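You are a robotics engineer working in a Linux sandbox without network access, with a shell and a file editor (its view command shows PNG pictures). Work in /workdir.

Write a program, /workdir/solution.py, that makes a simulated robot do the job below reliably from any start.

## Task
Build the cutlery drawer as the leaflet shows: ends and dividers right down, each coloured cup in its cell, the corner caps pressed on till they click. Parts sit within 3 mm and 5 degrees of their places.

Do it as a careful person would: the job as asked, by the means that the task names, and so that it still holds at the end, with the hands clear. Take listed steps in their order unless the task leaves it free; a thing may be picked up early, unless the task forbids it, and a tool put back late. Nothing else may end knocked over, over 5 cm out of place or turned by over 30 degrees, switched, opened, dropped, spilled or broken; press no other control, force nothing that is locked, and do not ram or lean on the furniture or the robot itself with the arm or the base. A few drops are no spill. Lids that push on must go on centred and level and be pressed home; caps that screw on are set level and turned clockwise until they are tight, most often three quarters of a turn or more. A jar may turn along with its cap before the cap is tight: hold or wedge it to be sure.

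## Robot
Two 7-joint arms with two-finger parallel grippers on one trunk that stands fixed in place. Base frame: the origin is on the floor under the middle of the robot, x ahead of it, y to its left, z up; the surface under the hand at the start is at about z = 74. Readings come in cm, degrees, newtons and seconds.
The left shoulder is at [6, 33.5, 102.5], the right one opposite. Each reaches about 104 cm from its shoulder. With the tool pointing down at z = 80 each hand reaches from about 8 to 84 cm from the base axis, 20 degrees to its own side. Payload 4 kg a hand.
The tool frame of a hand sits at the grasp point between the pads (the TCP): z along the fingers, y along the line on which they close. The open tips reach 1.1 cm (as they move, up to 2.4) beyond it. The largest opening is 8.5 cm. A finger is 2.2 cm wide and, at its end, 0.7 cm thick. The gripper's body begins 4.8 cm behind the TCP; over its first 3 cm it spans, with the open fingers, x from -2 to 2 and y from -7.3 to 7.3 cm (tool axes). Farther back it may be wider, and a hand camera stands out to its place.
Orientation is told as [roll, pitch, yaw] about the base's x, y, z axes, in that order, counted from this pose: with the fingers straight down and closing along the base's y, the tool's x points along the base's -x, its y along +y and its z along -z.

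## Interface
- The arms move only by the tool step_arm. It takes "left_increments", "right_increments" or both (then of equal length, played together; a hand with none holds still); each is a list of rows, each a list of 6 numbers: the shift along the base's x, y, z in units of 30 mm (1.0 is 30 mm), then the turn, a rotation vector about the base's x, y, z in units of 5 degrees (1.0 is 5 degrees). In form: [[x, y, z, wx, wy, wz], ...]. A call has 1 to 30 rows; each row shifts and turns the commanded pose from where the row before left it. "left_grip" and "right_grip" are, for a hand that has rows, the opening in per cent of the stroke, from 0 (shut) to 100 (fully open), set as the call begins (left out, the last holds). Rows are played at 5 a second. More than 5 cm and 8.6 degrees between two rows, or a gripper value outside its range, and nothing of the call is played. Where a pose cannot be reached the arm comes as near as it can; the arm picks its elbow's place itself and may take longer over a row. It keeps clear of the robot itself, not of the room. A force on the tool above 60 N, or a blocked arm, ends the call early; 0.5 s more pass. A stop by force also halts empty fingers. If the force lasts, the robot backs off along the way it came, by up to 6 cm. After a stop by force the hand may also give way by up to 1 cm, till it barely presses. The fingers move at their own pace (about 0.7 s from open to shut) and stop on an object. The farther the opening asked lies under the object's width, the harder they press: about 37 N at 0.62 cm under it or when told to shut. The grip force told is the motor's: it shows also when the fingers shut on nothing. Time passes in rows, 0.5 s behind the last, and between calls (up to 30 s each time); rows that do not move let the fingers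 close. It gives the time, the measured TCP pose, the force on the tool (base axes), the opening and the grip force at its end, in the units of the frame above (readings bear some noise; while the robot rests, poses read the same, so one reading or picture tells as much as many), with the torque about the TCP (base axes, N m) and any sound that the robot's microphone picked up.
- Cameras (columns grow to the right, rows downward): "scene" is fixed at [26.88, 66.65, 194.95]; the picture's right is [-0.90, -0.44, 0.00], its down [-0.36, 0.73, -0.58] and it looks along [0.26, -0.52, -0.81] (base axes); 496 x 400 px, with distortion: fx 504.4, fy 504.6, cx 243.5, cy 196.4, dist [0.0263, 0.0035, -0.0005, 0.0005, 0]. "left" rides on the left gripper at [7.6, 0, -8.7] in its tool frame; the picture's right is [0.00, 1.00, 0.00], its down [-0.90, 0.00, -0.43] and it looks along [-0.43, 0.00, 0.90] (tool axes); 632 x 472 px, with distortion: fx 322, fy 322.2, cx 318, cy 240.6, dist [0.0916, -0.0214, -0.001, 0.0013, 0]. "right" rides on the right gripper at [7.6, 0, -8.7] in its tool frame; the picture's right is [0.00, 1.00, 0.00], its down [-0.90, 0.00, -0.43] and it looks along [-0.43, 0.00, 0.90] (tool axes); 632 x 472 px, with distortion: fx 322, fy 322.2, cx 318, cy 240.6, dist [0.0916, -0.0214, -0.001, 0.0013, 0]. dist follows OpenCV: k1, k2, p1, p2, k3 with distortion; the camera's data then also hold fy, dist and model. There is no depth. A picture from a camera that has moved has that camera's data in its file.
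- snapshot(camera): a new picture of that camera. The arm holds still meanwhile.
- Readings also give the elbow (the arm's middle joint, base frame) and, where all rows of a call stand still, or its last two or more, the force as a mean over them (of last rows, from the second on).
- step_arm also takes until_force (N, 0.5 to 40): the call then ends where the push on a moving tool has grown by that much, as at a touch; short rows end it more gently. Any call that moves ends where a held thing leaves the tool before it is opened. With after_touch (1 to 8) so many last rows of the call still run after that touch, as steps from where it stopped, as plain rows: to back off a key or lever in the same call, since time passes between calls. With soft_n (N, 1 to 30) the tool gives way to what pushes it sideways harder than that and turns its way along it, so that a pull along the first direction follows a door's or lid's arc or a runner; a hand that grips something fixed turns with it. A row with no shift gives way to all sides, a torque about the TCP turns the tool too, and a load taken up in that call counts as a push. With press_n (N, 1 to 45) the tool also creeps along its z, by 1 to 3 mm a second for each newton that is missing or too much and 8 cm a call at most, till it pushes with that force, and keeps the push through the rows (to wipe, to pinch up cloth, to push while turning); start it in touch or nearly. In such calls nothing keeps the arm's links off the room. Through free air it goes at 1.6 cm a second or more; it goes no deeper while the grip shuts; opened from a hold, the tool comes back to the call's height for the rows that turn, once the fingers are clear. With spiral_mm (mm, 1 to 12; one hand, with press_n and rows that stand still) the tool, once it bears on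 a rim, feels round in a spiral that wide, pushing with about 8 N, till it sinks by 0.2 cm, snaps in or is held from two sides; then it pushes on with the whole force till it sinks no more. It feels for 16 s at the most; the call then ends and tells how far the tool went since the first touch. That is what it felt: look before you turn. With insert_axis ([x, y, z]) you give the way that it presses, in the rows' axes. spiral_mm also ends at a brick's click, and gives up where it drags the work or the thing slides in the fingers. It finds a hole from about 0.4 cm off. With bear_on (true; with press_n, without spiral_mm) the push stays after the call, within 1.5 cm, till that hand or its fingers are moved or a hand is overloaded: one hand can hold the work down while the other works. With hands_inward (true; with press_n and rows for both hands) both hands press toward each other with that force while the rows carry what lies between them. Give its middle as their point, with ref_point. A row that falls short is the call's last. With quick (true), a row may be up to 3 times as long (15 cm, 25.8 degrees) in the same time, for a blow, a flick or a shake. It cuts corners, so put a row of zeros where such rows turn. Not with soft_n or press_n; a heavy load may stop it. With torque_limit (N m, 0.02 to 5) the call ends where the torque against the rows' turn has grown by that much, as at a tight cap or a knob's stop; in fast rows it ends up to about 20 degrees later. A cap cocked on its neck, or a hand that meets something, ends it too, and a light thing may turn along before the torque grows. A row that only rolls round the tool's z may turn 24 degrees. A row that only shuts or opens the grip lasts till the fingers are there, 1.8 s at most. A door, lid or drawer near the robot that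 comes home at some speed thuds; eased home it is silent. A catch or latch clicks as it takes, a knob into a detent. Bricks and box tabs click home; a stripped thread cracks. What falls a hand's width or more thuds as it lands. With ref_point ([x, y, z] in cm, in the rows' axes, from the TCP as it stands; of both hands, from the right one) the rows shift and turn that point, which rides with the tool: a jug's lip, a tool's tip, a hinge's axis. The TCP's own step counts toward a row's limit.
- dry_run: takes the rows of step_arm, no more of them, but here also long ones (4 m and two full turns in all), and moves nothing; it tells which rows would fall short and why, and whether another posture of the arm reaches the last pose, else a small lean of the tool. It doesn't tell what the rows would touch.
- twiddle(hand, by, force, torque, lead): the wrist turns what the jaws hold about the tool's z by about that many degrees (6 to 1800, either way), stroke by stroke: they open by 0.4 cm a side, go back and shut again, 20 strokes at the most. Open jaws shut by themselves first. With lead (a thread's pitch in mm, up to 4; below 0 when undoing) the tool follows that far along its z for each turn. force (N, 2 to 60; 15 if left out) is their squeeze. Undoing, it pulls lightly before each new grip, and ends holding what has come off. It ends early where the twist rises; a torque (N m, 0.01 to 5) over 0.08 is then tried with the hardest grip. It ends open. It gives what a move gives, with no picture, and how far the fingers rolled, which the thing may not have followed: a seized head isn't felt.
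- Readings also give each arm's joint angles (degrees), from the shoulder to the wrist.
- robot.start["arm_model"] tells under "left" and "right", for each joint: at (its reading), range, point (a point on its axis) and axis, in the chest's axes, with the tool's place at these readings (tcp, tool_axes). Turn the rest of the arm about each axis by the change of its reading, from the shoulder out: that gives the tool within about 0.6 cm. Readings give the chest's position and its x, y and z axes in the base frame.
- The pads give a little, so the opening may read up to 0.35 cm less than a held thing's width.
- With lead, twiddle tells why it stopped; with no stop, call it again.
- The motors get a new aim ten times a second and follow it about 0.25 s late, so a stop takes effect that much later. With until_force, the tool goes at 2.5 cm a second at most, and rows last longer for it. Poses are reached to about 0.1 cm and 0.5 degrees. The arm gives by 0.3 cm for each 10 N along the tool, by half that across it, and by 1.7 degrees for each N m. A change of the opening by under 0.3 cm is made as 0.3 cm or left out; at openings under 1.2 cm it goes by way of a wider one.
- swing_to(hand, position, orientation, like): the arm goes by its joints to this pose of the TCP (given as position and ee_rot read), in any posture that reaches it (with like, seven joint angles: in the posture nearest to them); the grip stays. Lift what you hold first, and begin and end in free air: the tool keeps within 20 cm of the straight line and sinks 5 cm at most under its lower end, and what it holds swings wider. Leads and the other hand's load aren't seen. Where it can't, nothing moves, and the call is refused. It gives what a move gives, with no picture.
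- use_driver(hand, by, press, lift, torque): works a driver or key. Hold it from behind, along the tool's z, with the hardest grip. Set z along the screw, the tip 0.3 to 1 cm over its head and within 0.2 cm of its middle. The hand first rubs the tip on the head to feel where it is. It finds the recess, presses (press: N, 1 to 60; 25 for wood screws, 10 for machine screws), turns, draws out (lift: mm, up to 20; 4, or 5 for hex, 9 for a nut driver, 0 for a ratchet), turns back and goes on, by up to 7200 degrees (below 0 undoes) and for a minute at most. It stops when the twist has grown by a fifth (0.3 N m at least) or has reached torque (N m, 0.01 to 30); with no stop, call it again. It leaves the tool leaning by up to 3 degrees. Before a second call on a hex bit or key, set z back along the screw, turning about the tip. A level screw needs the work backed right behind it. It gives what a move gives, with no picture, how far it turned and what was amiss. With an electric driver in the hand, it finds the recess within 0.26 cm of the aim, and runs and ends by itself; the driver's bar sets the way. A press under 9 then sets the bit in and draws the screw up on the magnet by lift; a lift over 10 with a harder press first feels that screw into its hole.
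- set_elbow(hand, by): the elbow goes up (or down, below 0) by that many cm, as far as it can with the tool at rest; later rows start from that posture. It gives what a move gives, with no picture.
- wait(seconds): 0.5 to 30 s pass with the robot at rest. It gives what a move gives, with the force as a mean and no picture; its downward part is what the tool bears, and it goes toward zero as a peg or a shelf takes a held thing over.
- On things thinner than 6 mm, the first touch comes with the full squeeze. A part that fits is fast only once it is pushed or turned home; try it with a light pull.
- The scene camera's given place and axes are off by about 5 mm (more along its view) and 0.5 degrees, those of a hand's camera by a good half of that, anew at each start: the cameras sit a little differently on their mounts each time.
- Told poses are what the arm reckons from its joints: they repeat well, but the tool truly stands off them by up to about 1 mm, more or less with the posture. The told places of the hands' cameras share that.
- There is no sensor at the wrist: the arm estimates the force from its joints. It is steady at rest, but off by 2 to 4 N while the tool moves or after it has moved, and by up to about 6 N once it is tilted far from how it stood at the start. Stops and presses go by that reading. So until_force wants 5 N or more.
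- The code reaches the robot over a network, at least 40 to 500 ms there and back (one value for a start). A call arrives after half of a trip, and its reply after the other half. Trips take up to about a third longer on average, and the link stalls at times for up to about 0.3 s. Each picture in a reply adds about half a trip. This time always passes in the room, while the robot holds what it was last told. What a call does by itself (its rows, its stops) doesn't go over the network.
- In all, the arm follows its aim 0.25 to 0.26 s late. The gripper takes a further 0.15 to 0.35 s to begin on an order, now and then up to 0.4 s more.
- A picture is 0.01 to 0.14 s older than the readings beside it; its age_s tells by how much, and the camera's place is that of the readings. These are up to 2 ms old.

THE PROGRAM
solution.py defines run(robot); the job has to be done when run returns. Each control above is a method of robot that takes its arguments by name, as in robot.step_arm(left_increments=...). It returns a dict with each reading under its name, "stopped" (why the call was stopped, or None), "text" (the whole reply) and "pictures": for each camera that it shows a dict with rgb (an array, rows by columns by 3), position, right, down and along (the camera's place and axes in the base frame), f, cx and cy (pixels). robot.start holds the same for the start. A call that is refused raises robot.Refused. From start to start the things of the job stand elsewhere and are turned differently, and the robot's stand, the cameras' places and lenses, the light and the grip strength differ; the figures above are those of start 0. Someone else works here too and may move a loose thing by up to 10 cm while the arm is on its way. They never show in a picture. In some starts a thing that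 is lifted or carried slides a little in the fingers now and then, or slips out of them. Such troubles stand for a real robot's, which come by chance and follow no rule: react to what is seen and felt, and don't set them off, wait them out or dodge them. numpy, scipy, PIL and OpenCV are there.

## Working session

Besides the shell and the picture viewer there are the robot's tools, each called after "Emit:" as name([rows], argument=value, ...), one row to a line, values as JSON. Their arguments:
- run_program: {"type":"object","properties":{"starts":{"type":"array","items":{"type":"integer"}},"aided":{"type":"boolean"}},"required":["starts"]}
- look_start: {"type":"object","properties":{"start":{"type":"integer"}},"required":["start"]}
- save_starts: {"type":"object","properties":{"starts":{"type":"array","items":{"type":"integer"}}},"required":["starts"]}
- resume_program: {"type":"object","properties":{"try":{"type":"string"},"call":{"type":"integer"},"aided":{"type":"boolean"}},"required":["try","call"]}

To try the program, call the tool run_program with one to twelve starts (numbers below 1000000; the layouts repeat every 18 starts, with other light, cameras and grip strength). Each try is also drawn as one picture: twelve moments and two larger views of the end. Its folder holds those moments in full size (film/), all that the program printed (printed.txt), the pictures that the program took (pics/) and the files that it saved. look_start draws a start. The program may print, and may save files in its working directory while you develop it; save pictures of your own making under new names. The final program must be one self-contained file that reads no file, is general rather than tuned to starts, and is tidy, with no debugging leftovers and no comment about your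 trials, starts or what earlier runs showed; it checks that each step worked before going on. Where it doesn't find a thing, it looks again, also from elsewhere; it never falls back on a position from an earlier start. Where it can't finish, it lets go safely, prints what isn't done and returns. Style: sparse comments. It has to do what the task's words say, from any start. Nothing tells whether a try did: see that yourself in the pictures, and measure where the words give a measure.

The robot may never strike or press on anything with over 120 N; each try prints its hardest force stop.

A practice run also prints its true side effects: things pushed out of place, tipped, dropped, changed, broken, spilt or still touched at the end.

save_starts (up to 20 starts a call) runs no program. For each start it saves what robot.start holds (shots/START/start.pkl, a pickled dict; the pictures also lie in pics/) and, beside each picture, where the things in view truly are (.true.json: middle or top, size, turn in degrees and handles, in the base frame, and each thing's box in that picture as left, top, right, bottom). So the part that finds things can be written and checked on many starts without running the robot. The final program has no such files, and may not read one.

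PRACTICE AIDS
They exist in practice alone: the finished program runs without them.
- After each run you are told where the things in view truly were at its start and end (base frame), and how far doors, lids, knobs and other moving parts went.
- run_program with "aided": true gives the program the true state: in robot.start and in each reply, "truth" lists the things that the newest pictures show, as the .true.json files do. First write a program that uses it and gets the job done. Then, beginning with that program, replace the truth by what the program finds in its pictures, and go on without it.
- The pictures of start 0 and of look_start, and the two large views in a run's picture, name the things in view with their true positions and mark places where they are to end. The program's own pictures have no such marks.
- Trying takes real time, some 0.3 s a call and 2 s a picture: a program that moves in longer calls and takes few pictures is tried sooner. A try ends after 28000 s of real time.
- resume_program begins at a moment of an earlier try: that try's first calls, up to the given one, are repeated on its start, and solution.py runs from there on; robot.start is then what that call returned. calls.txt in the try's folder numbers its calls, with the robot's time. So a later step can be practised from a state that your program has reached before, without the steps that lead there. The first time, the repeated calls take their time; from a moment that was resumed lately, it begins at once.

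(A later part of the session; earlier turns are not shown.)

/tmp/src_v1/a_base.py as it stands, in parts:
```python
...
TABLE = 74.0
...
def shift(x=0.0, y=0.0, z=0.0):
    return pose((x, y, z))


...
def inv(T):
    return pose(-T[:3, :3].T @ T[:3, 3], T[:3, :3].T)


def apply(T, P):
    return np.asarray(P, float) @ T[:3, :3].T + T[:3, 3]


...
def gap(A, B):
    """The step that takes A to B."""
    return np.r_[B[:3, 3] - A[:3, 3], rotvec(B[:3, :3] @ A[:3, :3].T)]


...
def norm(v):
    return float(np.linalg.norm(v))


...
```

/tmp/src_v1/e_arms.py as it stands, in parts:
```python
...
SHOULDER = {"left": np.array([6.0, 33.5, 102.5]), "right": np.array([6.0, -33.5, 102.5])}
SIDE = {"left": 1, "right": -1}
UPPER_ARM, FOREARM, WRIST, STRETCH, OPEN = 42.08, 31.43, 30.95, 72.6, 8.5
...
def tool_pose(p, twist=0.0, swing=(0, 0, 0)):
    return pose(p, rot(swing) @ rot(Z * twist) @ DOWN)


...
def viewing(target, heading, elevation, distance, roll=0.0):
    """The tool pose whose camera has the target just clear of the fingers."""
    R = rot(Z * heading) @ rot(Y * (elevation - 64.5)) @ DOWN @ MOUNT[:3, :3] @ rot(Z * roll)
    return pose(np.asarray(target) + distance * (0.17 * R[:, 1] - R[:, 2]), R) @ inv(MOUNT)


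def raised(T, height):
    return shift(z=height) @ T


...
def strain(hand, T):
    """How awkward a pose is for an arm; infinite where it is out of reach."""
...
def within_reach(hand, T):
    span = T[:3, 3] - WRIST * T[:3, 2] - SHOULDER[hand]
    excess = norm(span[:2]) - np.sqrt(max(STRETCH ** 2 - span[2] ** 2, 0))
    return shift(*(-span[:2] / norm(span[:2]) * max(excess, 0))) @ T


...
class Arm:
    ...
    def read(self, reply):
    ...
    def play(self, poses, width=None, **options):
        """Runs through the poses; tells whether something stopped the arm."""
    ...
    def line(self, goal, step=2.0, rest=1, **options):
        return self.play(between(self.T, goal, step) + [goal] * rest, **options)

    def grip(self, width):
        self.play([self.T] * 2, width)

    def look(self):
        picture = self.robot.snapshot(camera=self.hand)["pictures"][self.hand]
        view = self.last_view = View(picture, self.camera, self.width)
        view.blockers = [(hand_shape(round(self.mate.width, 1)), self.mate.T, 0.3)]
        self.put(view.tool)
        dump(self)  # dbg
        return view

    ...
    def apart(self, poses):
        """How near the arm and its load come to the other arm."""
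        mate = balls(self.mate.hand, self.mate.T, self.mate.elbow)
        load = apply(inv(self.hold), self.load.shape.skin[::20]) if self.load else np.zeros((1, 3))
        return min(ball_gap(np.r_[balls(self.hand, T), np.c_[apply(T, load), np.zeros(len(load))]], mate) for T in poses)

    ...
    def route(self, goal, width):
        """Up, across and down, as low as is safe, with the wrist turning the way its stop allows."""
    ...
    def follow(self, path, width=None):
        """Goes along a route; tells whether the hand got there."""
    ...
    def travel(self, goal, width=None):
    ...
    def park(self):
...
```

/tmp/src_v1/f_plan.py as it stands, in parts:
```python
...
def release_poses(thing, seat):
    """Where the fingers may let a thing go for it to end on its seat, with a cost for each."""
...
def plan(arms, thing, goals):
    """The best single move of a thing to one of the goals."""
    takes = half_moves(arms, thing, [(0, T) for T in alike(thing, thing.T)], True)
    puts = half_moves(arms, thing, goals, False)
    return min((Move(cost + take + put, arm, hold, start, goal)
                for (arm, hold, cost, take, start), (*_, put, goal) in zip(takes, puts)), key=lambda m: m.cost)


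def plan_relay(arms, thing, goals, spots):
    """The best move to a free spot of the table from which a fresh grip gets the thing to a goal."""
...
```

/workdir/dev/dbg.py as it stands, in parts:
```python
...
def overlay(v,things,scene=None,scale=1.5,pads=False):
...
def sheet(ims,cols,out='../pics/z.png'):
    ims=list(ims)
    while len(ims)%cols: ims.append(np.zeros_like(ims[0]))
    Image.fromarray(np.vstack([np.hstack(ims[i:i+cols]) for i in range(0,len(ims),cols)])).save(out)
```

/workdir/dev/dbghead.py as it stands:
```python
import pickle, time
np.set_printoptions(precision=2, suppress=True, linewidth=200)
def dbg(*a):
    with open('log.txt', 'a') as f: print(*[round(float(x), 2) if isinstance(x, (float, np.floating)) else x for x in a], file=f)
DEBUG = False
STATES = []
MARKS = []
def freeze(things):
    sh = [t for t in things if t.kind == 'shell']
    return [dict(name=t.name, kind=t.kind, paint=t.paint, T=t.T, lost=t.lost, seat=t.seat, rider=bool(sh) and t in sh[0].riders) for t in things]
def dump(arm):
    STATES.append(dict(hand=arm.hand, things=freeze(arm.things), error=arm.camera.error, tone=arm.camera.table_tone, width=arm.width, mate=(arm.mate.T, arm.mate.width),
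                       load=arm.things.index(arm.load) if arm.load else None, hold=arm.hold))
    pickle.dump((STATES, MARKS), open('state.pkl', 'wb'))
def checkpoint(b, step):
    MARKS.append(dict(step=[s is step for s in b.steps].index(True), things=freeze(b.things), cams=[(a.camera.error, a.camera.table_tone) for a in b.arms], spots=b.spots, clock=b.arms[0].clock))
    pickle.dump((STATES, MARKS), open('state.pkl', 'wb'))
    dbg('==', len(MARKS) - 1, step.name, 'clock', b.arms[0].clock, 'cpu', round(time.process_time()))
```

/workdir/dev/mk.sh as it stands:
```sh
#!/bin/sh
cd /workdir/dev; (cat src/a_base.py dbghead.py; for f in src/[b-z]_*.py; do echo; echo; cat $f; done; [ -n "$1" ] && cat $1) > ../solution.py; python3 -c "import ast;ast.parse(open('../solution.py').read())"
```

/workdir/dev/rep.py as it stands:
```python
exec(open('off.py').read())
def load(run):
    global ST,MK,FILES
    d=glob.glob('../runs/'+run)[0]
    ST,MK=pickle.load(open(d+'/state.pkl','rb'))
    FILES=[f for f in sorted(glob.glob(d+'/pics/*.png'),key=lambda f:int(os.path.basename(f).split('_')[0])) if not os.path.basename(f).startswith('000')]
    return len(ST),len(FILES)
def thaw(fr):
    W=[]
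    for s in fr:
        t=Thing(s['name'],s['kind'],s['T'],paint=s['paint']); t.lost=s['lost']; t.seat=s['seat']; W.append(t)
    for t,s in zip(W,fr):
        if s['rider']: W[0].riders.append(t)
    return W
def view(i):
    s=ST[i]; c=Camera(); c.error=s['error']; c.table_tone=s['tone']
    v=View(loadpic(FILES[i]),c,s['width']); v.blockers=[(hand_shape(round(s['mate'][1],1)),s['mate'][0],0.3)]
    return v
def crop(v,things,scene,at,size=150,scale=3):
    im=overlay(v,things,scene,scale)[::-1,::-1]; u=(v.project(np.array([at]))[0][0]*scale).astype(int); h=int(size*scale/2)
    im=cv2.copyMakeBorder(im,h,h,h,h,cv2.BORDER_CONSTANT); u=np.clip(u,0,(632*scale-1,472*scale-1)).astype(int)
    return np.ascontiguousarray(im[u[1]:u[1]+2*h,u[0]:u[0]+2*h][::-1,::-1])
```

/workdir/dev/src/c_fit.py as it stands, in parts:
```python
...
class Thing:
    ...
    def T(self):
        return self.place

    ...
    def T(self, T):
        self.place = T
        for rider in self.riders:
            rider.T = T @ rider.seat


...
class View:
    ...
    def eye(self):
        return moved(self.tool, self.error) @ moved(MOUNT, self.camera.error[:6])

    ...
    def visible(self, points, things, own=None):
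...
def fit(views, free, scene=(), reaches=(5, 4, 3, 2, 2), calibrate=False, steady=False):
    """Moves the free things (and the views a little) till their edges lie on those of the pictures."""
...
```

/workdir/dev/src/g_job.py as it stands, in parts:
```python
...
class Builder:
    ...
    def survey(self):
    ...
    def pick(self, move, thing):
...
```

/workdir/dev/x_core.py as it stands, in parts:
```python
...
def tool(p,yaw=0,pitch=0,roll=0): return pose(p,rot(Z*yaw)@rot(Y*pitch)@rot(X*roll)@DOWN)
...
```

View /workdir/pics/z.png

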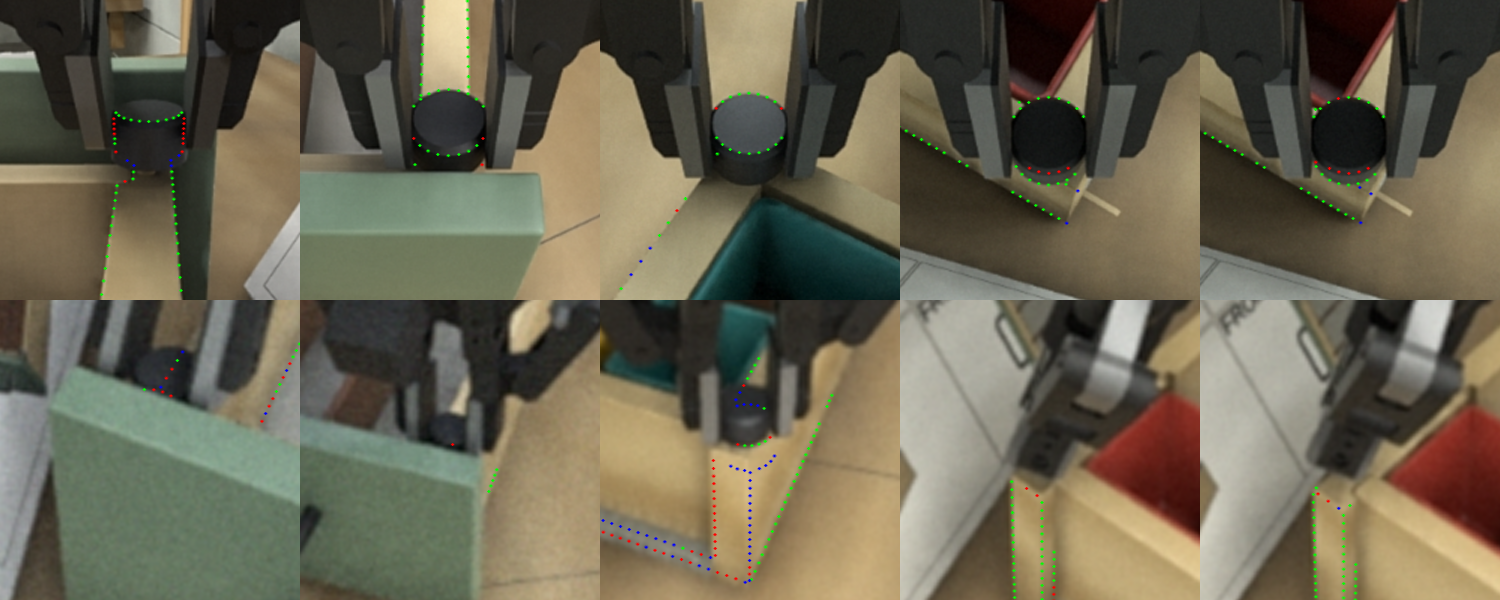

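```bash
cd /workdir; python3 - <<'EOF'
import re,glob,numpy as np
for f in sorted(glob.glob('runs/024_*/log.txt')+glob.glob('runs/023_*/printed.txt')):
    step=None;k=0; out=[]
    for l in open(f):
        if l.startswith('=='): step=' '.join(l.split()[2:-4]); 
        if 'gripped' in l: k=0
        m=re.match(r'\s+in hand (\S+) \[(.*?)\]',l)
        if m:
            v=np.array(m.group(2).split(),float)
            if np.linalg.norm(v[:3])>0.28 or np.linalg.norm(v[3:])>2.5: out.append(f"   {step} #{k} {m.group(1)} {v}")
            k+=1
    print(f.split('/')[1]); 
    for o in [o for o in out if 'cap' not in o][:8]: print(o)
    print('    caps:',len([o for o in out if 'cap' in o]))
EOF
sed -n '/== 1 /,/== 2 /p' runs/024_start41/log.txt | cut -c1-130 | grep -v "seen" | head -50
```

```text
023_start2
   a long divider #0 0.96 [-0.07 -0.35 -0.01  0.3  -0.29  0.04]
    caps: 0
023_start3
   the front #2 0.95 [-0.35  0.11 -0.01  0.88  2.82 -0.09]
    caps: 0
023_start4
    caps: 0
023_start5
    caps: 0
023_start7
   a long divider #5 0.97 [ 0.11  0.39 -0.02  0.42 -0.09 -0.15]
   a long divider #11 0.93 [-0.08 -0.44 -0.04  0.07 -0.03 -0.04]
   a long divider #4 0.71 [-0.21 -0.79  0.04 -0.04  0.48 -0.03]
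   a long divider #5 0.98 [ 0.28  0.93 -0.11  0.41 -0.69  0.16]
    caps: 3
023_start8
    caps: 0
024_start36
    caps: 0
024_start37
   a cross divider #0 0.91 [ 0.04 -0.01 -0.71 -0.22 -0.3   0.21]
   the yellow cup #0 0.74 [ 0.07 -0.15 -0.46 -2.54 -0.17  0.61]
   the yellow cup #2 0.7 [-0.05 -0.03  0.7   3.36  0.36 -0.62]
   the red cup #0 0.75 [ 0.04 -0.06 -0.34 -0.86 -0.69  0.05]
    caps: 3
024_start38
    caps: 2
024_start39
   the red cup #1 0.93 [ 0.13 -0.04  0.33 -0.62 -1.95  0.24]
    caps: 0
024_start40
   the front #0 0.9 [-0.17 -0.08 -0.66 -0.63  1.04  0.11]
   a cross divider #0 0.92 [-0.01 -0.03 -0.72 -0.34  0.4   0.  ]
   the yellow cup #0 0.76 [ 0.02  0.   -0.22 -0.53 -2.51 -0.24]
    caps: 2
024_start41
   the red cup #3 0.81 [-0.02 -0.26  0.09 -2.78  0.25  0.22]
    caps: 1
024_start42
   the front #0 0.37 [ 0.38  0.73 -1.25  6.41 -3.23  0.19]
   the front #0 0.76 [-0.06  0.17 -0.66  1.17  0.44 -0.1 ]
   a cross divider #2 0.61 [-0.1  -0.02  0.27 -0.13  1.79  0.03]
   a cross divider #0 0.73 [-0.05 -0.04 -0.59 -0.33  0.02 -0.  ]
   a cross divider #1 0.7 [ 0.01  0.02 -0.44  0.13 -0.24 -0.  ]
   a cross divider #2 0.56 [-0.01 -0.02  0.47 -0.2   0.24 -0.13]
   the teal cup #0 0.87 [ 0.39  0.03 -0.04  0.22 -3.02 -0.07]
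   the yellow cup #3 0.42 [-0.38  0.    0.05 -0.2   6.08 -0.03]
    caps: 1
024_start43
   the front #2 0.82 [-0.39  0.08  0.03  0.7   3.26  0.05]
   the yellow cup #0 0.76 [ 0.12  0.01  0.15 -0.5  -2.52 -0.07]
   the red cup #2 0.79 [-0.03 -0.2  -0.15 -3.22  0.84 -0.57]
    caps: 0
== 1 the front clock 184.7 cpu 32
 plan the front 1.13 1.13 left
   gripped 1.6 [ 0.06  0.04  0.03 -0.07 -0.03 -0.13]
   watch [  2.38  13.78 -20.19]
   in hand 0.87 [-0.11 -0.03  0.06 -0.2  -0.12 -0.06] [ 0.    0.04  0.03  0.04  0.01 -0.  ]
   at 9.04 8.96 0.22 [-0.13  0.12 -9.    0.26  0.23 -0.34]
   in hand 0.81 [ 0.02 -0.06 -0.02 -0.37  0.09  0.01] [ 0.03  0.02  0.02  0.02  0.02 -0.05]
   at 7.48 7.38 0.19 [ 0.06  0.17 -7.43  0.06 -0.31  0.03]
   in hand 0.87 [0.01 0.02 0.   0.16 0.01 0.  ] [ 0.02  0.03  0.02 -0.    0.03 -0.06]
   at 7.54 7.42 0.08 [-0.06  0.04 -7.48 -0.06  0.36  0.03]
    left 226.1 stopped in row 8 (left hand): force  [ 2.3  0.8 -0.6] 1.6
   in hand 0.84 [ 0.   -0.04 -0.01 -0.24 -0.08 -0.01] [ 0.03  0.    0.02  0.01  0.02 -0.05]
   at 6.6 6.6 0.06 [-0.05 -0.02 -6.6  -0.12  0.02  0.05]
   in hand 0.88 [-0.    0.01 -0.    0.05 -0.02 -0.  ] [ 0.04  0.03  0.02 -0.02  0.04 -0.03]
   at 7.44 7.32 0.06 [ 0.06  0.01 -7.38  0.19 -0.36  0.1 ]
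    left 231.7 stopped in row 8 (left hand): force  [ 2.6 -0.3  1.2] 1.6
   in hand 0.88 [-0.02  0.    0.01  0.01  0.19 -0.01] [ 0.03  0.02  0.02 -0.01  0.02 -0.03]
   at 6.61 6.6 0.11 [-0.02  0.04 -6.61  0.29  0.02 -0.41]
   in hand 0.87 [ 0.01 -0.   -0.01 -0.03 -0.04 -0.  ] [ 0.02  0.03  0.02 -0.02  0.04 -0.06]
   at 7.56 7.42 0.08 [-0.02 -0.06 -7.49 -0.11  0.41  0.13]
    left 237.5 stopped in row 9 (left hand): force  [ 2.9  2.9 -0.4] 1.6
   in hand 0.8 [ 0.02 -0.01  0.   -0.05 -0.12  0.02] [ 0.01  0.02  0.02  0.01  0.02 -0.05]
   at 6.6 6.59 0.13 [ 0.02  0.11 -6.6   0.23 -0.04  0.07]
   in hand 0.89 [-0.02  0.03  0.01  0.15 -0.05 -0.  ] [ 0.02  0.01  0.06 -0.02  0.04  0.02]
   at 7.57 7.43 0.63 [ 0.11 -0.55 -7.5   0.07 -0.41  0.43]
   in hand 0.78 [ 0.01 -0.03 -0.01 -0.21 -0.    0.  ] [ 0.01  0.01  0.01  0.04  0.   -0.  ]
   at 7.52 7.51 0.43 [-0.01  0.38 -7.51 -0.17 -0.   -0.33]
   in hand 0.86 [ 0.02  0.   -0.01  0.02  0.02  0.  ] [ 0.02  0.02  0.01  0.    0.04 -0.06]
   at 7.5 7.41 0.14 [-0.08  0.04 -7.45  0.07  0.28 -0.44]
    left 247.8 stopped in row 9 (left hand): force  [ 1.   1.2 -0.4] 1.6
   in hand 0.9 [-0.03  0.05  0.02  0.32 -0.05  0.01] [ 0.01  0.03  0.04 -0.01  0.05  0.03]
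   at 6.67 6.66 0.49 [ 0.05 -0.42 -6.66 -0.13 -0.01  0.43]
   in hand 0.86 [ 0.02 -0.01 -0.01 -0.05  0.01 -0.  ] [0.03 0.02 0.05 0.02 0.02 0.01]
   at 7.41 7.4 0.34 [-0.02  0.31 -7.41 -0.13  0.02  0.22]
   in hand 0.83 [ 0.02 -0.03 -0.01 -0.22  0.01  0.  ] [ 0.02  0.01 -0.    0.03  0.04 -0.09]
   at 7.51 7.51 0.22 [-0.01  0.14 -7.51 -0.03 -0.01 -0.46]
    left 255.7 stopped in row 8 (left hand): force  [2.  1.3 1.3] 1.6
   in hand 0.87 [ 0.    0.01  0.    0.05 -0.   -0.02] [ 0.02  0.02  0.01  0.01  0.02 -0.04]
   at 6.6 6.6 0.07 [-0.06 -0.02 -6.6  -0.11 -0.01  0.05]
   in hand 0.85 [-0.   -0.   -0.01 -0.03 -0.02 -0.  ] [ 0.03  0.01  0.04 -0.01  0.03 -0.05]
   at 7.46 7.45 0.08 [ 0.05 -0.06 -7.45 -0.02 -0.04  0.03]
    left 261.6 stopped in row 8 (left hand): force  [ 1.2  0.9 -0.9] 1.6
!! the front does not go in
   watch [ -2.42  13.67 -20.24]
   in hand 0.94 [ 0.01 -0.01 -0.    0.05 -0.25 -0.03] [ 0.04  0.03  0.07 -0.08 -0.05  0.03]
== 2 the front clock 296.2 cpu 48
```

```bash
cd /workdir/dev; sed -n '/== 1 /,/== 3 /p' ../runs/024_start41/log.txt | grep "seen.*shell" | cut -c1-60 | sed -n '1,30p' | awk '{printf "%s | ", $0} END {print ""}' | sed 's/   seen//g; s/shell//g'; cat > r2.py <<'EOF'
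exec(open('rep.py').read())
ims=[]
run,i,pts=eval(sys.argv[1])
load(run)
W=thaw(ST[i+2]['things']); vs=[view(i),view(i+1)]
t=W[ST[i]['load']]; t.T=vs[0].tool@inv(ST[i+2]['hold'])
vs[0].sway=(0.005,0.005); vs[1].sway=(0.1,0.1); W[0].loose=(1,1,0.1,0.12,0.12,4); t.loose=(0.1,0.1,0.1,1,1,1)
fit(vs,[t,W[0]],W,(3,2,2)); print(gap(np.eye(4),inv(W[0].T)@t.T), vs[1].error)
for v in vs:
    ims.append(cv2.resize(overlay(v,[t,W[0]],W,1.0),(535,400)))
    for p in pts: ims.append(crop(v,[t,W[0]],W,apply(t.T,p),80,5))
sheet([np.hstack(ims[:3]),np.hstack(ims[3:])],1)
EOF
python3 r2.py "('024_start41',40,[(0,9.6,0),(0,-9.6,0)])"
```

```text
 37  [51.93 -4.2  74.02] 86.86 0.69 |  39  [52.01 -4.07 73.98] 86.68 0.78 |  41  [51.99 -4.07 73.96] 86.66 0.79 |  43  [52.04 -4.03 73.97] 86.63 0.79 |  45  [51.98 -4.08 73.97] 86.7 0.79 |  47  [52.02 -4.02 73.96] 86.6 0.8 |  49  [51.98 -4.08 73.97] 86.72 0.79 |  51  [52.01 -4.04 73.97] 86.73 0.8 |  53  [51.93 -4.41 74.01] 86.94 0.93 |  55  [51.9  -4.23 74.05] 86.92 0.69 |  57  [51.99 -4.07 73.98] 86.72 0.78 |  59  [51.89 -4.38 74.02] 86.89 0.9 |  61  [51.91 -4.25 74.05] 86.9 0.71 |  63  [52.01 -4.07 73.98] 86.7 0.8 |  65  [52.02 -4.03 73.95] 86.6 0.81 |  67  [52.01 -4.05 73.97] 86.65 0.8 |  73  [51.94 -4.24 74.  ] 86.97 0.77 |  75  [51.92 -4.37 74.  ] 86.97 0.96 |  77  [51.92 -4.42 73.98] 87.05 0.95 |  79  [51.93 -4.42 73.99] 87.06 0.95 |  81  [51.93 -4.42 73.97] 87.05 0.95 |  83  [51.93 -4.42 74.01] 87.04 0.94 |  85  [51.95 -4.42 73.99] 86.98 0.93 |  87  [51.9  -4.46 73.97] 87.06 0.94 |  89  [51.87 -4.58 73.99] 87.09 0.96 |  91  [51.92 -4.58 74.01] 87.04 0.98 |  93  [51.94 -4.57 73.97] 87.03 0.96 | 
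[-18.711  -0.071   8.273  -0.307  -0.303   0.016] [ 0.016  0.041  0.029 -0.006  0.038 -0.076]
```

View /workdir/pics/z.png

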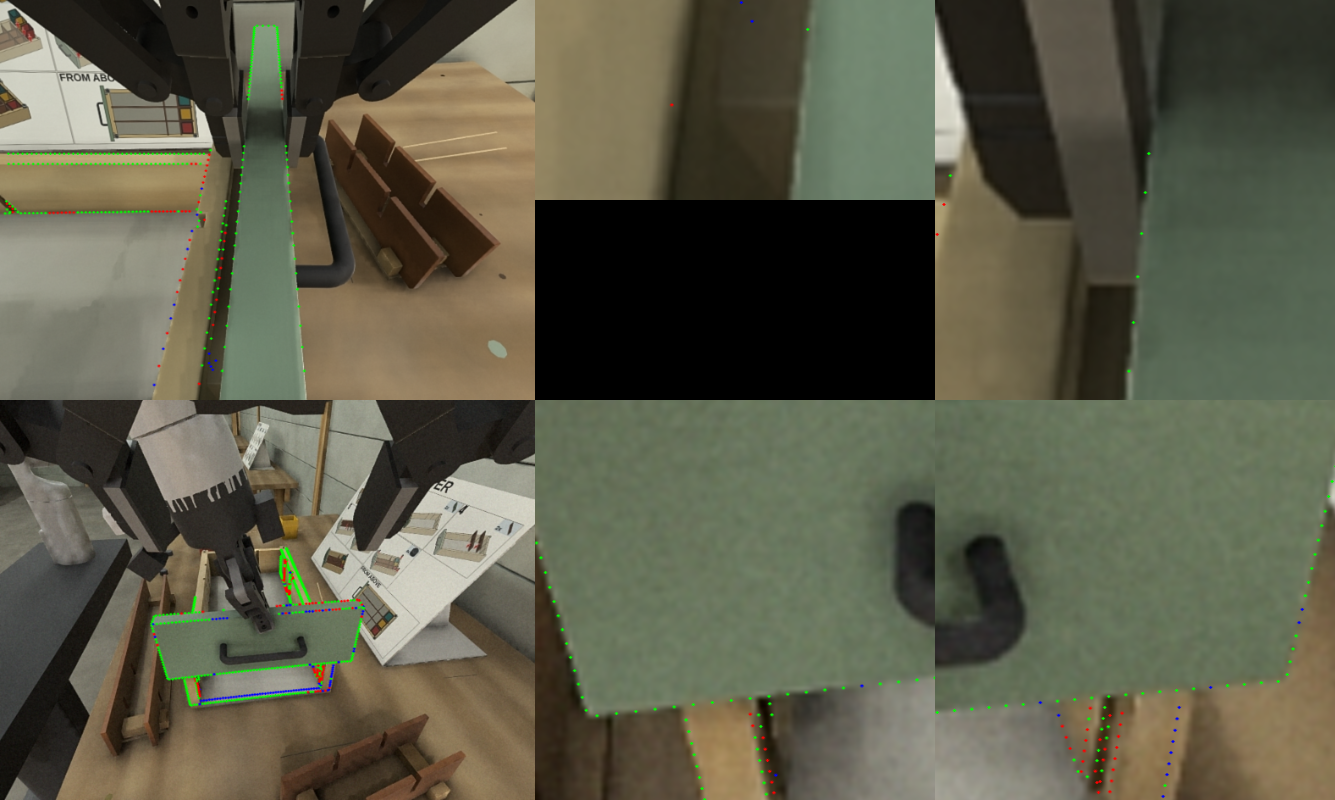

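```bash
cd /workdir; for s in 37 42 39 41 43; do echo "-- $s"; grep -B1 -A0 "pressed\|clicked\|inspect corner\|snap" runs/024_start$s/log.txt | grep "pressed\|clicked\|inspect corner\|snap" | cut -c1-120 | sed 's/stopped in row//; s/(.* hand): force//' ; done | grep -v "clicked True" | head -80
```

```text
-- 37
   inspect corner cap 0.88 0.03 0.19 [-0.17  0.07  0.03 -0.08  0.16  0.07]
   pressed 28 [ 0.13 -0.01 -0.11] [-8.8 -3.4 24.9]
   pressed 40 [ 0.09  0.   -0.13] [-9.7 -3.6 30.1]
   clicked False
   inspect corner cap 0.85 0.11 0.15 [ 0.11  0.1   0.11 -0.76 -0.08 -0.  ]
    right 791.5  23  snap [-1.7 -0.2  3.1] 0.0
   pressed 28 [ 0.03 -0.08 -0.15] [-1.7 -0.2  3.1]
   inspect corner cap 0.84 0.06 0.13 [-0.12  0.06  0.06  1.42 -0.81  0.01]
   pressed 28 [0.17 0.04 0.21] [-3.6 -0.6  6.5]
   pressed 40 [ 0.13 -0.01  0.02] [-8.5  2.6 28.5]
   clicked False
   inspect corner cap 0.79 0.09 0.14 [ 0.12 -0.07  0.09 -0.42 -0.9   0.03]
    left 1026.2  24  snap [-1.7  2.3  4.2] 0.0
   pressed 28 [ 0.04 -0.02 -0.16] [-1.7  2.3  4.2]
-- 42
   inspect corner cap 0.8 0.12 0.12 [-0.12  0.04  0.12 -0.39  0.84 -0.01]
   pressed 28 [ 0.19  0.   -0.22] [-6.6 -1.2 20.5]
   pressed 40 [ 0.21  0.03 -0.23] [-8.  -2.5 25.3]
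   clicked False
   inspect corner cap 0.53 -0.59 0.68 [ 0.06  0.68 -0.59 -0.46 -0.22  0.01]
   pressed 28 [0.11 0.06 0.51] [ 0.3 -1.4  2.4]
   pressed 40 [ 0.08  0.04 -0.07] [ 2.3 -0.1  2.6]
   clicked False
   inspect corner cap 0.87 0.09 0.12 [-0.12  0.    0.09 -0.15 -0.12  0.03]
   pressed 28 [ 0.15 -0.07 -0.21] [-6.9  2.1 22.1]
   pressed 40 [ 0.08  0.02 -0.19] [-10.4   3.5  28.1]
   clicked False
   inspect corner cap 0.79 0.03 0.15 [ 0.15 -0.03  0.03  0.64  0.03  0.  ]
    left 898.2  25  snap [-1.5  0.6  2.1] 0.0
   pressed 28 [ 0.04  0.04 -0.23] [-1.5  0.6  2.1]
-- 39
   inspect corner cap 0.92 0.04 0.12 [ 0.12 -0.    0.04 -0.15 -0.7  -0.06]
    left 763.0  23  snap [-3.   0.1  1.9] 0.0
   pressed 28 [ 0.   -0.02 -0.06] [-3.   0.1  1.9]
   inspect corner cap 0.84 0.03 0.18 [-0.17  0.06  0.03  0.54 -0.03 -0.01]
   pressed 28 [ 0.08 -0.07 -0.27] [-10.2   3.3  22.7]
    left 849.2 None snap [-12.2   5.8  25.5] 0.0
   pressed 40 [ 0.05  0.1  -0.31] [-12.2   5.8  25.5]
   inspect corner cap 0.86 0.1 0.11 [ 0.11 -0.03  0.1  -1.39 -0.52  0.01]
    right 924.8  21  snap [0.6 1.6 3.3] 0.0
   pressed 28 [ 0.06  0.05 -0.03] [0.6 1.6 3.3]
   inspect corner cap 0.78 0.07 0.17 [-0.17  0.03  0.07 -0.72 -0.05 -0.02]
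    right 1028.7  27  snap [-1.   1.   1.5] 0.0
   pressed 28 [ 0.06 -0.02 -0.12] [-1.   1.   1.5]
-- 41
   inspect corner cap 0.9 0.14 0.12 [ 0.12 -0.02  0.14 -1.04 -0.82  0.03]
    right 835.9  26  snap [-1.6  0.5  3.5] 0.0
   pressed 28 [-0.03 -0.05 -0.14] [-1.6  0.5  3.5]
   inspect corner cap 0.83 0.07 0.13 [-0.13 -0.01  0.07  0.35 -0.23 -0.01]
    left 906.9  27  snap [1.1 1.4 4. ] 0.0
   pressed 28 [-0.   -0.01 -0.14] [1.1 1.4 4. ]
   inspect corner cap 0.81 -0.06 0.03 [ 0.03  0.01 -0.06 -0.06 -0.36  0.  ]
    right 971.5  22  snap [-0.2  1.3  2.6] 0.0
   pressed 28 [ 0.06 -0.   -0.26] [-0.2  1.3  2.6]
   inspect corner cap 0.86 0.0 0.11 [-0.11 -0.01  0.   -1.05 -0.58 -0.01]
    right 1033.8  24  snap [-2.8  0.1  4.3] 0.0
   pressed 28 [ 0.    0.05 -0.17] [-2.8  0.1  4.3]
-- 43
   inspect corner cap 0.92 0.01 0.16 [-0.15 -0.05  0.01  0.03 -0.2   0.05]
    right 682.3  24  snap [ 1.  -0.9  5. ] 0.0
   pressed 28 [ 0.05 -0.05 -0.07] [ 1.  -0.9  5. ]
   inspect corner cap 0.89 0.18 0.12 [ 0.11 -0.03  0.18  0.29 -0.49 -0.03]
    left 758.0  25  snap [0.1 0.3 1.4] 0.0
   pressed 28 [ 0.03 -0.01 -0.15] [0.1 0.3 1.4]
   inspect corner cap 0.77 0.05 0.14 [-0.11  0.09  0.05  0.7  -0.99  0.01]
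    left 827.8  27  snap [-0.8 -0.7  3. ] 0.0
   pressed 28 [ 0.08 -0.03 -0.12] [-0.8 -0.7  3. ]
   inspect corner cap 0.95 -0.02 0.13 [ 0.11  0.08 -0.02  0.24  0.28  0.01]
    left 932.5  22  snap [-0.7 -1.   1.6] 0.0
   pressed 28 [-0.02 -0.06 -0.16] [-0.7 -1.   1.6]
```

```bash
cd /workdir/dev; cat > r3.py <<'EOF'
exec(open('rep.py').read())
load('023_start7'); P=np.array([63.6,-24.1,75.0]); c=[]
for i in range(171,258):
    v=view(i); W=thaw(ST[i]['things'])
    if len(v.visible(P[None]+Z*0.6,[t for t in W if t.kind!='cap'])): c.append((norm(v.eye[:3,3]-P),i))
print(sorted(c)[:30])
ims=[]; seen=[]
for d,i in sorted(c):
    v=view(i)
    if all(norm(v.eye[:3,3]-e)>4 for e in seen): seen.append(v.eye[:3,3]); ims.append(crop(v,[],[],P,75,4))
ims=ims[:4]
load('024_start43')
k=[i for i,s in enumerate(ST) if s['load'] is not None and s['things'][s['load']]['kind']=='cap']
for i in k[::len(k)//4][:4]:
    W=thaw(ST[i]['things']); v=view(i); ims.append(crop(v,[],[],W[ST[i]['load']].T[:3,3]+Z*.6,75,4))
sheet(ims,4)
EOF
python3 r3.py
```

```text
[(14.200801042154632, 171), (21.75006470409118, 190), (21.774779803761177, 182), (21.802760719765487, 186), (21.82472207860559, 178), (22.597120990493966, 184), (22.608596728005057, 180), (22.60997492046667, 188), (22.7137784589011, 176), (23.878685916265667, 174), (28.28263888459758, 194), (30.230813088020902, 193), (41.270372006237935, 200), (41.270375266938636, 202), (41.27044202409867, 198), (41.278541491548964, 204), (41.297227759904615, 212), (41.30117356372349, 216), (41.30118304800199, 222), (41.301192054833145, 226), (41.30544943326254, 214), (41.30935623949173, 218), (41.30935623949173, 220), (41.31329762031469, 224), (41.31646557039686, 248), (41.31966802455494, 234), (41.32464160235634, 250), (41.32464160235634, 252), (41.32466600914571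, 256), (41.32855615010052, 254)]
```

View /workdir/pics/z.png

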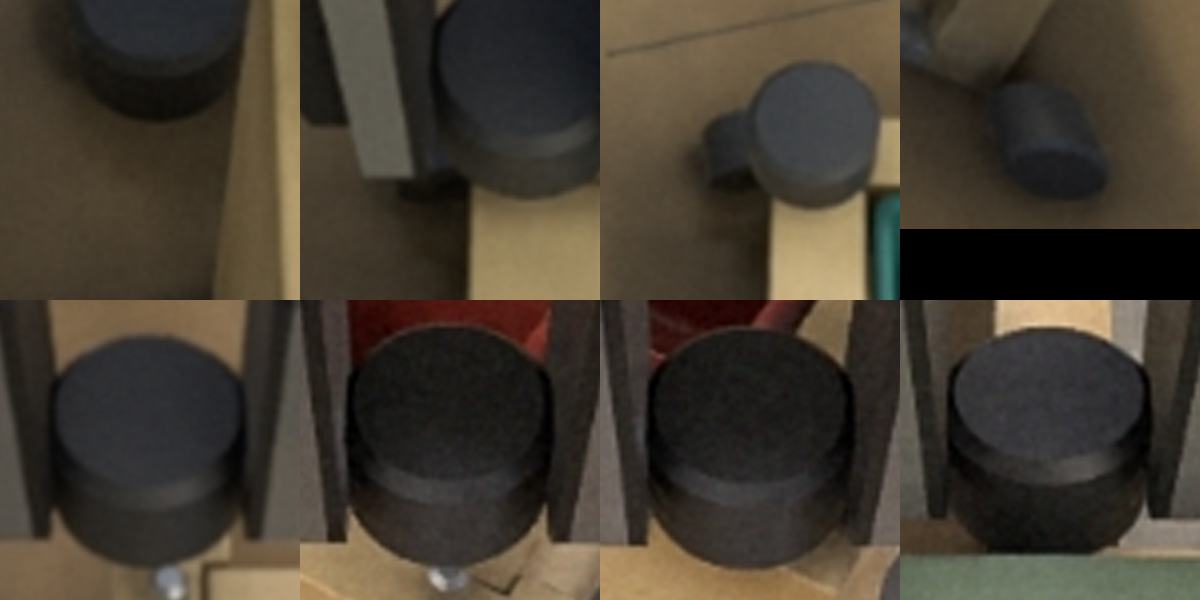

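```bash
cd /workdir/dev; cat > tail_drop.py <<'EOF'


def run(robot):
    b = Builder(robot); b.survey()
    rng = np.random.default_rng(int(abs(b.shell.T[0, 3]) * 1000))
    DROPS = []
    L, R = b.arms
    for k in (9, 11, 12, 6, 8, 2, 4, 0, 1):
        step = b.steps[k]
        try:
            loose = [t for t in b.things if t.paint == step.paint and not t.lost]
            goals = release_poses(loose[0], b.shell.T @ step.seat)
            move, thing = min(((plan(b.arms, t, goals), t) for t in loose), key=lambda m: m[0].cost)
            if move.cost == np.inf:
                move = plan_relay(b.arms, thing, goals, b.spots)
            b.pick(move, thing); arm = move.arm
            if k == 9:
                T0 = arm.T
                s = SIDE[arm.hand]
                arm.travel(tool_pose((55, 8 * s, 108), 180 + 0 * s, (-60 * s, 0, 0)))
                c = apply(thing.T, (0, 0, 0.6))
                for el in (10, 30):
                    T = viewing(c, 90 * s, el, 20)
                    with contextlib.suppress(Trouble):
                        arm.mate.travel(T, OPEN); arm.mate.look(); dbg('underside', len(STATES) - 1, c)
                arm.mate.park(); arm.travel(T0)
            path = arm.route(raised(move.goal, 9 if k < 9 else 3) @ arm.hold, arm.width)
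            n = min(int(rng.integers(3, 8)), len(path) - 3)
            arm.play(path[:n - 2]); arm.load = None; thing.lost = True
            at = path[n] @ inv(arm.hold)
            arm.play(path[n - 2:n + 3], arm.width + 1.5)
            arm.line(within_reach(arm.hand, raised(arm.T, 8)))
            centre = np.r_[at[:2, 3], TABLE + 2]; first = len(STATES)
            for a in sorted(b.arms, key=lambda a: norm(SHOULDER[a.hand] - centre))[:1]:
                a.mate.park()
                for heading, el in ((0, 60), (90, 60), (-90, 60), (180, 80), (45 * SIDE[a.hand], 45), (-45 * SIDE[a.hand], 45)):
                    T = viewing(centre, heading, el, 36)
                    p = strain(a.hand, T) < np.inf and a.route(T, OPEN)
                    if p and a.follow(p + [T], OPEN): a.look()
            DROPS.append((b.things.index(thing), at, first, len(STATES))); pickle.dump(DROPS, open('drops.pkl', 'wb'))
            dbg('dropped', step.name, n, at[:3, 3], first, len(STATES), arm.heard); arm.heard = ''
        except Trouble as t:
            dbg('!!', t)
            for a in b.arms:
                if a.load: a.load.lost = True; a.load = None; a.grip(OPEN)
    for a in b.arms: a.park()
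    for d, lean in ((12, 45), (7, 45), (5, 45), (3.5, 45), (3.5, 35), (3.5, 25)):
        TL = tool_pose((55 + d / 2, 0.5, 105), 180, (-lean, 0, 0)); TR = tool_pose((55 - d / 2, -0.5, 105), 90, (lean, 0, 0))
        if d == 12:
            L.travel(TL @ shift(z=-12), 7.5); R.travel(TR @ shift(z=-12), 2.2)
        L.line(TL, 1.0, 2, until_force=10); R.line(TR, 1.0, 2, until_force=10)
        dbg('meet', d, lean, gap(TL, L.T), gap(TR, R.T), L.force, R.force, L.apart([L.T]))
EOF
./mk.sh tail_drop.py
```

```text
(no output)
```

Emit:
run_program(starts=[2,3,5,7,8,4])

```text
start 2: the program ran to its end; ended at 812 s after 367 calls; force stops 0; side effects: cd lock on the floor; picture: runs/025_start2/film.png
truly, at the start (base frame, cm): drawer shell middle [60.2, -8.2, 78.1], turned -106.0 degrees; drawer back middle [65.4, -35.1, 77.3], turned -81.0 degrees; cutlery drawer front middle [53.8, 21.1, 78.6], turned -82.0 degrees; cross divider middle [62.2, -45.1, 77.2], turned 8.0 degrees; long divider middle [34.9, -12.0, 77.2], turned -91.0 degrees; cross divider middle [62.8, -49.5, 77.2], turned 8.0 degrees; long divider middle [39.4, -12.1, 77.2], turned -91.0 degrees; drawer cup middle [54.8, 37.7, 77.3], turned -61.0 degrees; drawer cup middle [80.6, 21.3, 77.3], turned 152.0 degrees; drawer cup middle [39.3, 36.7, 77.3], turned 90.0 degrees; corner cap middle [37.3, 20.9, 74.6], turned 54.0 degrees; corner cap middle [35.5, 12.2, 74.6], turned -118.0 degrees; corner cap middle [50.2, -40.2, 74.6], turned -77.0 degrees; corner cap middle [38.8, -51.3, 74.6], turned -78.0 degrees; long stand middle [37.2, -12.0, 75.0], turned -91.0 degrees; short stand middle [62.5, -47.3, 75.0], turned 8.0 degrees
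truly, at the end (base frame, cm): drawer shell middle [60.2, -8.2, 78.1], turned -106.0 degrees; drawer back middle [64.1, -35.2, 77.3], turned -81.0 degrees; cutlery drawer front middle [53.9, 21.7, 78.6], turned -82.0 degrees; cross divider middle [61.9, -44.8, 77.2], turned 8.0 degrees; long divider middle [34.9, -12.0, 77.2], turned -91.0 degrees; long divider middle [39.4, -11.7, 77.2], turned -91.0 degrees; drawer cup middle [60.0, 34.8, 77.3], turned -74.0 degrees; drawer cup middle [80.6, 21.3, 77.3], turned 152.0 degrees; drawer cup middle [45.7, 42.8, 77.3], turned 67.0 degrees; corner cap middle [39.1, 21.3, 74.6], turned 54.0 degrees; corner cap middle [52.5, -19.8, 75.4], turned -85.0 degrees; corner cap middle [38.8, -51.3, 74.6], turned -78.0 degrees; long stand middle [37.1, -12.0, 75.0], turned -91.0 degrees; drawer leaflet middle [89.9, -11.3, 87.3], turned -88.0 degrees

start 3: the program crashed; ended at 376 s after 204 calls; force stops 0; side effects: cd cup red is still touched; picture: runs/025_start3/film.png
truly, at the start (base frame, cm): drawer shell middle [62.3, -11.9, 78.1], turned 78.0 degrees; drawer back middle [58.0, -35.5, 77.3], turned -90.0 degrees; cutlery drawer front middle [60.9, 21.9, 78.6], turned -85.0 degrees; cross divider middle [61.7, -44.2, 77.2], turned 33.0 degrees; long divider middle [37.8, -9.7, 77.2], turned -89.0 degrees; cross divider middle [64.1, -47.9, 77.2], turned 33.0 degrees; long divider middle [42.3, -9.6, 77.2], turned -89.0 degrees; drawer cup middle [60.1, 31.8, 77.3], turned -93.0 degrees; drawer cup middle [82.7, 31.7, 77.3], turned 141.0 degrees; drawer cup middle [45.0, 38.1, 77.3], turned 21.0 degrees; corner cap middle [36.6, 25.9, 74.6], turned -119.0 degrees; corner cap middle [59.1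, 13.8, 74.6], turned 84.0 degrees; corner cap middle [50.4, -43.9, 74.6], turned 48.0 degrees; corner cap middle [35.7, -34.4, 74.6], turned -23.0 degrees; short stand middle [62.9, -46.0, 75.0], turned 33.0 degrees; long stand middle [40.1, -9.7, 75.0], turned -89.0 degrees
truly, at the end (base frame, cm): 
Traceback (most recent call last):
  File "solution.py", line 1499, in run
    n = min(int(rng.integers(3, 8)), len(path) - 3)
                                     ~~~^^^^^^
TypeError: object of type 'NoneType' has no len()

start 5: the program ran to its end; ended at 713 s after 317 calls; force stops 0; side effects: none; picture: runs/025_start5/film.png
truly, at the start (base frame, cm): drawer shell middle [51.9, -4.3, 78.1], turned 87.0 degrees; drawer back middle [53.8, -28.4, 77.3], turned -93.0 degrees; cutlery drawer front middle [62.7, 25.9, 78.6], turned -89.0 degrees; cross divider middle [60.1, -35.7, 77.2], turned 11.0 degrees; long divider middle [30.5, -10.7, 77.2], turned -87.0 degrees; cross divider middle [61.0, -40.1, 77.2], turned 11.0 degrees; long divider middle [35.0, -10.4, 77.2], turned -87.0 degrees; drawer cup middle [43.5, 27.4, 77.3], turned -83.0 degrees; drawer cup middle [71.0, 39.4, 77.3], turned 180.0 degrees; drawer cup middle [41.9, 37.3, 77.3], turned -159.0 degrees; corner cap middle [31.4, 31.3, 74.6], turned -89.0 degrees; corner cap middle [31.2, 19.3, 74.6], turned -110.0 degrees; corner cap middle [38.8, -40.1, 74.6], turned 100.0 degrees; corner cap middle [43.6, -54.8, 74.6], turned -60.0 degrees; short stand middle [60.5, -37.9, 75.0], turned 11.0 degrees; long stand middle [32.7, -10.6, 75.0], turned -87.0 degrees
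truly, at the end (base frame, cm): drawer shell middle [51.9, -4.3, 78.1], turned 87.0 degrees; drawer back middle [53.8, -28.4, 77.3], turned -93.0 degrees; cutlery drawer front middle [60.9, 32.0, 76.6], turned -87.0 degrees; cross divider middle [60.0, -30.5, 76.8], turned 9.0 degrees; long divider middle [30.4, -10.7, 77.2], turned -86.0 degrees; cross divider middle [61.0, -40.1, 77.2], turned 11.0 degrees; long divider middle [35.2, -10.2, 77.2], turned -86.0 degrees; drawer cup middle [39.9, 25.7, 76.8], turned 140.0 degrees; drawer cup middle [71.8, 40.3, 77.3], turned -179.0 degrees; drawer cup middle [39.5, 39.2, 77.3], turned -164.0 degrees; corner cap middle [38.0, 34.2, 74.6], turned -75.0 degrees; corner cap middle [28.4, 11.6, 74.6], turned -97.0 degrees; corner cap middle [38.8, -40.1, 74.6], turned 100.0 degrees; corner cap middle [42.6, -48.7, 74.6], turned -79.0 degrees; drawer leaflet middle [82.4, -0.7, 87.3], turned -91.0 degrees; long stand middle [32.7, -10.6, 75.0], turned -86.0 degrees

start 7: the program ran to its end; ended at 672 s after 350 calls; force stops 0; side effects: none; picture: runs/025_start7/film.png
truly, at the start (base frame, cm): drawer shell middle [57.3, -0.1, 78.1], turned -103.0 degrees; drawer back middle [63.7, -27.2, 77.3], turned -101.0 degrees; cutlery drawer front middle [46.9, 33.9, 78.6], turned -90.0 degrees; cross divider middle [64.3, -33.9, 77.2], turned 8.0 degrees; long divider middle [33.8, -7.2, 77.2], turned -86.0 degrees; cross divider middle [65.0, -38.4, 77.2], turned 8.0 degrees; long divider middle [38.3, -6.9, 77.2], turned -86.0 degrees; drawer cup middle [55.5, 43.1, 77.3], turned -102.0 degrees; drawer cup middle [77.9, 39.3, 77.3], turned -10.0 degrees; drawer cup middle [36.0, 47.9,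 77.3], turned 94.0 degrees; corner cap middle [30.0, 20.8, 74.6], turned 134.0 degrees; corner cap middle [43.5, 26.2, 74.6], turned -106.0 degrees; corner cap middle [28.0, -18.9, 74.6], turned -137.0 degrees; corner cap middle [36.6, -31.6, 74.6], turned 127.0 degrees; long stand middle [36.0, -7.1, 75.0], turned -86.0 degrees; short stand middle [64.7, -36.2, 75.0], turned 8.0 degrees
truly, at the end (base frame, cm): drawer shell middle [57.3, -0.1, 78.1], turned -103.0 degrees; drawer back middle [63.6, -28.2, 74.6], turned -150.0 degrees; cutlery drawer front middle [47.2, 37.3, 76.6], turned -79.0 degrees; cross divider middle [65.4, -34.7, 76.3], turned 10.0 degrees; long divider middle [33.8, -7.2, 77.2], turned -86.0 degrees; cross divider middle [65.0, -38.6, 77.2], turned 8.0 degrees; long divider middle [38.5, -7.2, 77.2], turned -86.0 degrees; drawer cup middle [58.1, 49.8, 76.8], turned -89.0 degrees; drawer cup middle [77.9, 39.3, 77.3], turned -10.0 degrees; drawer cup middle [39.8, 52.4, 77.3], turned 116.0 degrees; corner cap middle [32.6, 16.6, 74.7], turned 92.0 degrees; corner cap middle [43.5, 26.2, 74.6], turned -106.0 degrees; corner cap middle [31.2, -21.8, 75.0], turned -129.0 degrees; corner cap middle [38.0, -26.6, 74.6], turned -66.0 degrees; drawer leaflet middle [85.5, 3.6, 87.3], turned -93.0 degrees; long stand middle [36.0, -7.1, 75.0], turned -86.0 degrees

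start 8: the program ran to its end; ended at 657 s after 329 calls; force stops 0; side effects: cd lock on the floor; picture: runs/025_start8/film.png
truly, at the start (base frame, cm): drawer shell middle [57.1, -8.0, 78.1], turned -92.0 degrees; drawer back middle [54.9, -33.3, 77.3], turned -92.0 degrees; cutlery drawer front middle [56.1, 21.2, 78.6], turned -104.0 degrees; cross divider middle [58.4, -38.4, 77.2], turned -8.0 degrees; long divider middle [33.3, -5.5, 77.2], turned -92.0 degrees; cross divider middle [57.8, -42.9, 77.2], turned -8.0 degrees; long divider middle [37.8, -5.7, 77.2], turned -92.0 degrees; drawer cup middle [50.1, 44.7, 77.3], turned 117.0 degrees; drawer cup middle [61.6, 33.1, 77.3], turned -82.0 degrees; drawer cup middle [40.6, 33.9, 77.3], turned -116.0 degrees; corner cap middle [40.4, 23.8, 74.6], turned -152.0 degrees; corner cap middle [30.2, 19.7, 74.6], turned 170.0 degrees; corner cap middle [34.1, -34.6, 74.6], turned 43.0 degrees; corner cap middle [41.6, -43.6, 74.6], turned -22.0 degrees; long stand middle [35.6, -5.6, 75.0], turned -92.0 degrees; short stand middle [58.1, -40.7, 75.0], turned -8.0 degrees
truly, at the end (base frame, cm): drawer shell middle [57.1, -7.9, 78.1], turned -92.0 degrees; drawer back middle [54.8, -30.1, 75.2], turned -92.0 degrees; cutlery drawer front middle [58.6, 25.6, 76.6], turned -113.0 degrees; cross divider middle [58.4, -38.1, 77.2], turned -7.0 degrees; long divider middle [33.3, -5.5, 77.2], turned -92.0 degrees; cross divider middle [57.9, -42.9, 77.2], turned -7.0 degrees; long divider middle [45.1, -6.4, 76.6], turned -92.0 degrees; drawer cup middle [49.1, 42.1, 77.3], turned 179.0 degrees; drawer cup middle [63.8, 43.7, 77.3], turned -163.0 degrees; drawer cup middle [40.6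, 33.9, 77.3], turned -116.0 degrees; corner cap middle [46.8, 13.2, 75.0], turned -153.0 degrees; corner cap middle [34.3, 14.9, 74.6], turned -175.0 degrees; corner cap middle [41.6, -43.6, 74.6], turned -22.0 degrees; drawer leaflet middle [81.8, -11.6, 87.3], turned -90.0 degrees; long stand middle [35.6, -5.6, 75.0], turned -92.0 degrees

start 4: the program ran to its end; ended at 717 s after 357 calls; force stops 0; side effects: cd long was dropped, not set down; cd back was dropped, not set down; cd front was dropped, not set down; picture: runs/025_start4/film.png
truly, at the start (base frame, cm): drawer shell middle [61.2, -15.0, 78.1], turned 79.0 degrees; drawer back middle [61.8, -42.8, 77.3], turned -92.0 degrees; cutlery drawer front middle [60.1, 14.1, 78.6], turned -97.0 degrees; cross divider middle [57.7, -50.6, 77.2], turned 14.0 degrees; long divider middle [35.3, -17.5, 77.2], turned -91.0 degrees; cross divider middle [58.8, -55.0, 77.2], turned 14.0 degrees; long divider middle [39.8, -17.6, 77.2], turned -91.0 degrees; drawer cup middle [55.6, 26.5, 77.3], turned -21.0 degrees; drawer cup middle [74.6, 29.9, 77.3], turned -129.0 degrees; drawer cup middle [41.8, 21.8, 77.3], turned -101.0 degrees; corner cap middle [39.6, 13.8, 74.6], turned -29.0 degrees; corner cap middle [33.4, 4.0, 74.6], turned 59.0 degrees; corner cap middle [45.4, -40.6, 74.6], turned -69.0 degrees; corner cap middle [36.8, -42.2, 74.6], turned 135.0 degrees; long stand middle [37.5, -17.5, 75.0], turned -91.0 degrees; short stand middle [58.2, -52.8, 75.0], turned 14.0 degrees
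truly, at the end (base frame, cm): drawer shell middle [61.2, -15.0, 78.1], turned 79.0 degrees; drawer back middle [61.8, -42.7, 77.3], turned -92.0 degrees; cutlery drawer front middle [61.0, 24.6, 76.9], turned 83.0 degrees; cross divider middle [57.8, -50.6, 77.2], turned 14.0 degrees; long divider middle [35.3, -17.5, 77.2], turned -91.0 degrees; cross divider middle [58.7, -55.0, 77.2], turned 14.0 degrees; long divider middle [40.3, -17.2, 78.0], turned -90.0 degrees; drawer cup middle [58.5, 45.6, 76.8], turned -17.0 degrees; drawer cup middle [75.1, 30.6, 77.3], turned -127.0 degrees; drawer cup middle [43.9, 24.8, 77.3], turned -149.0 degrees; corner cap middle [47.9, 8.9, 74.6], turned -20.0 degrees; corner cap middle [33.6, 4.6, 74.6], turned 52.0 degrees; corner cap middle [36.8, -42.2, 74.6], turned 135.0 degrees; long stand middle [37.5, -17.5, 75.0], turned -91.0 degrees; drawer leaflet middle [90.0, -9.4, 87.3], turned -86.0 degrees
```

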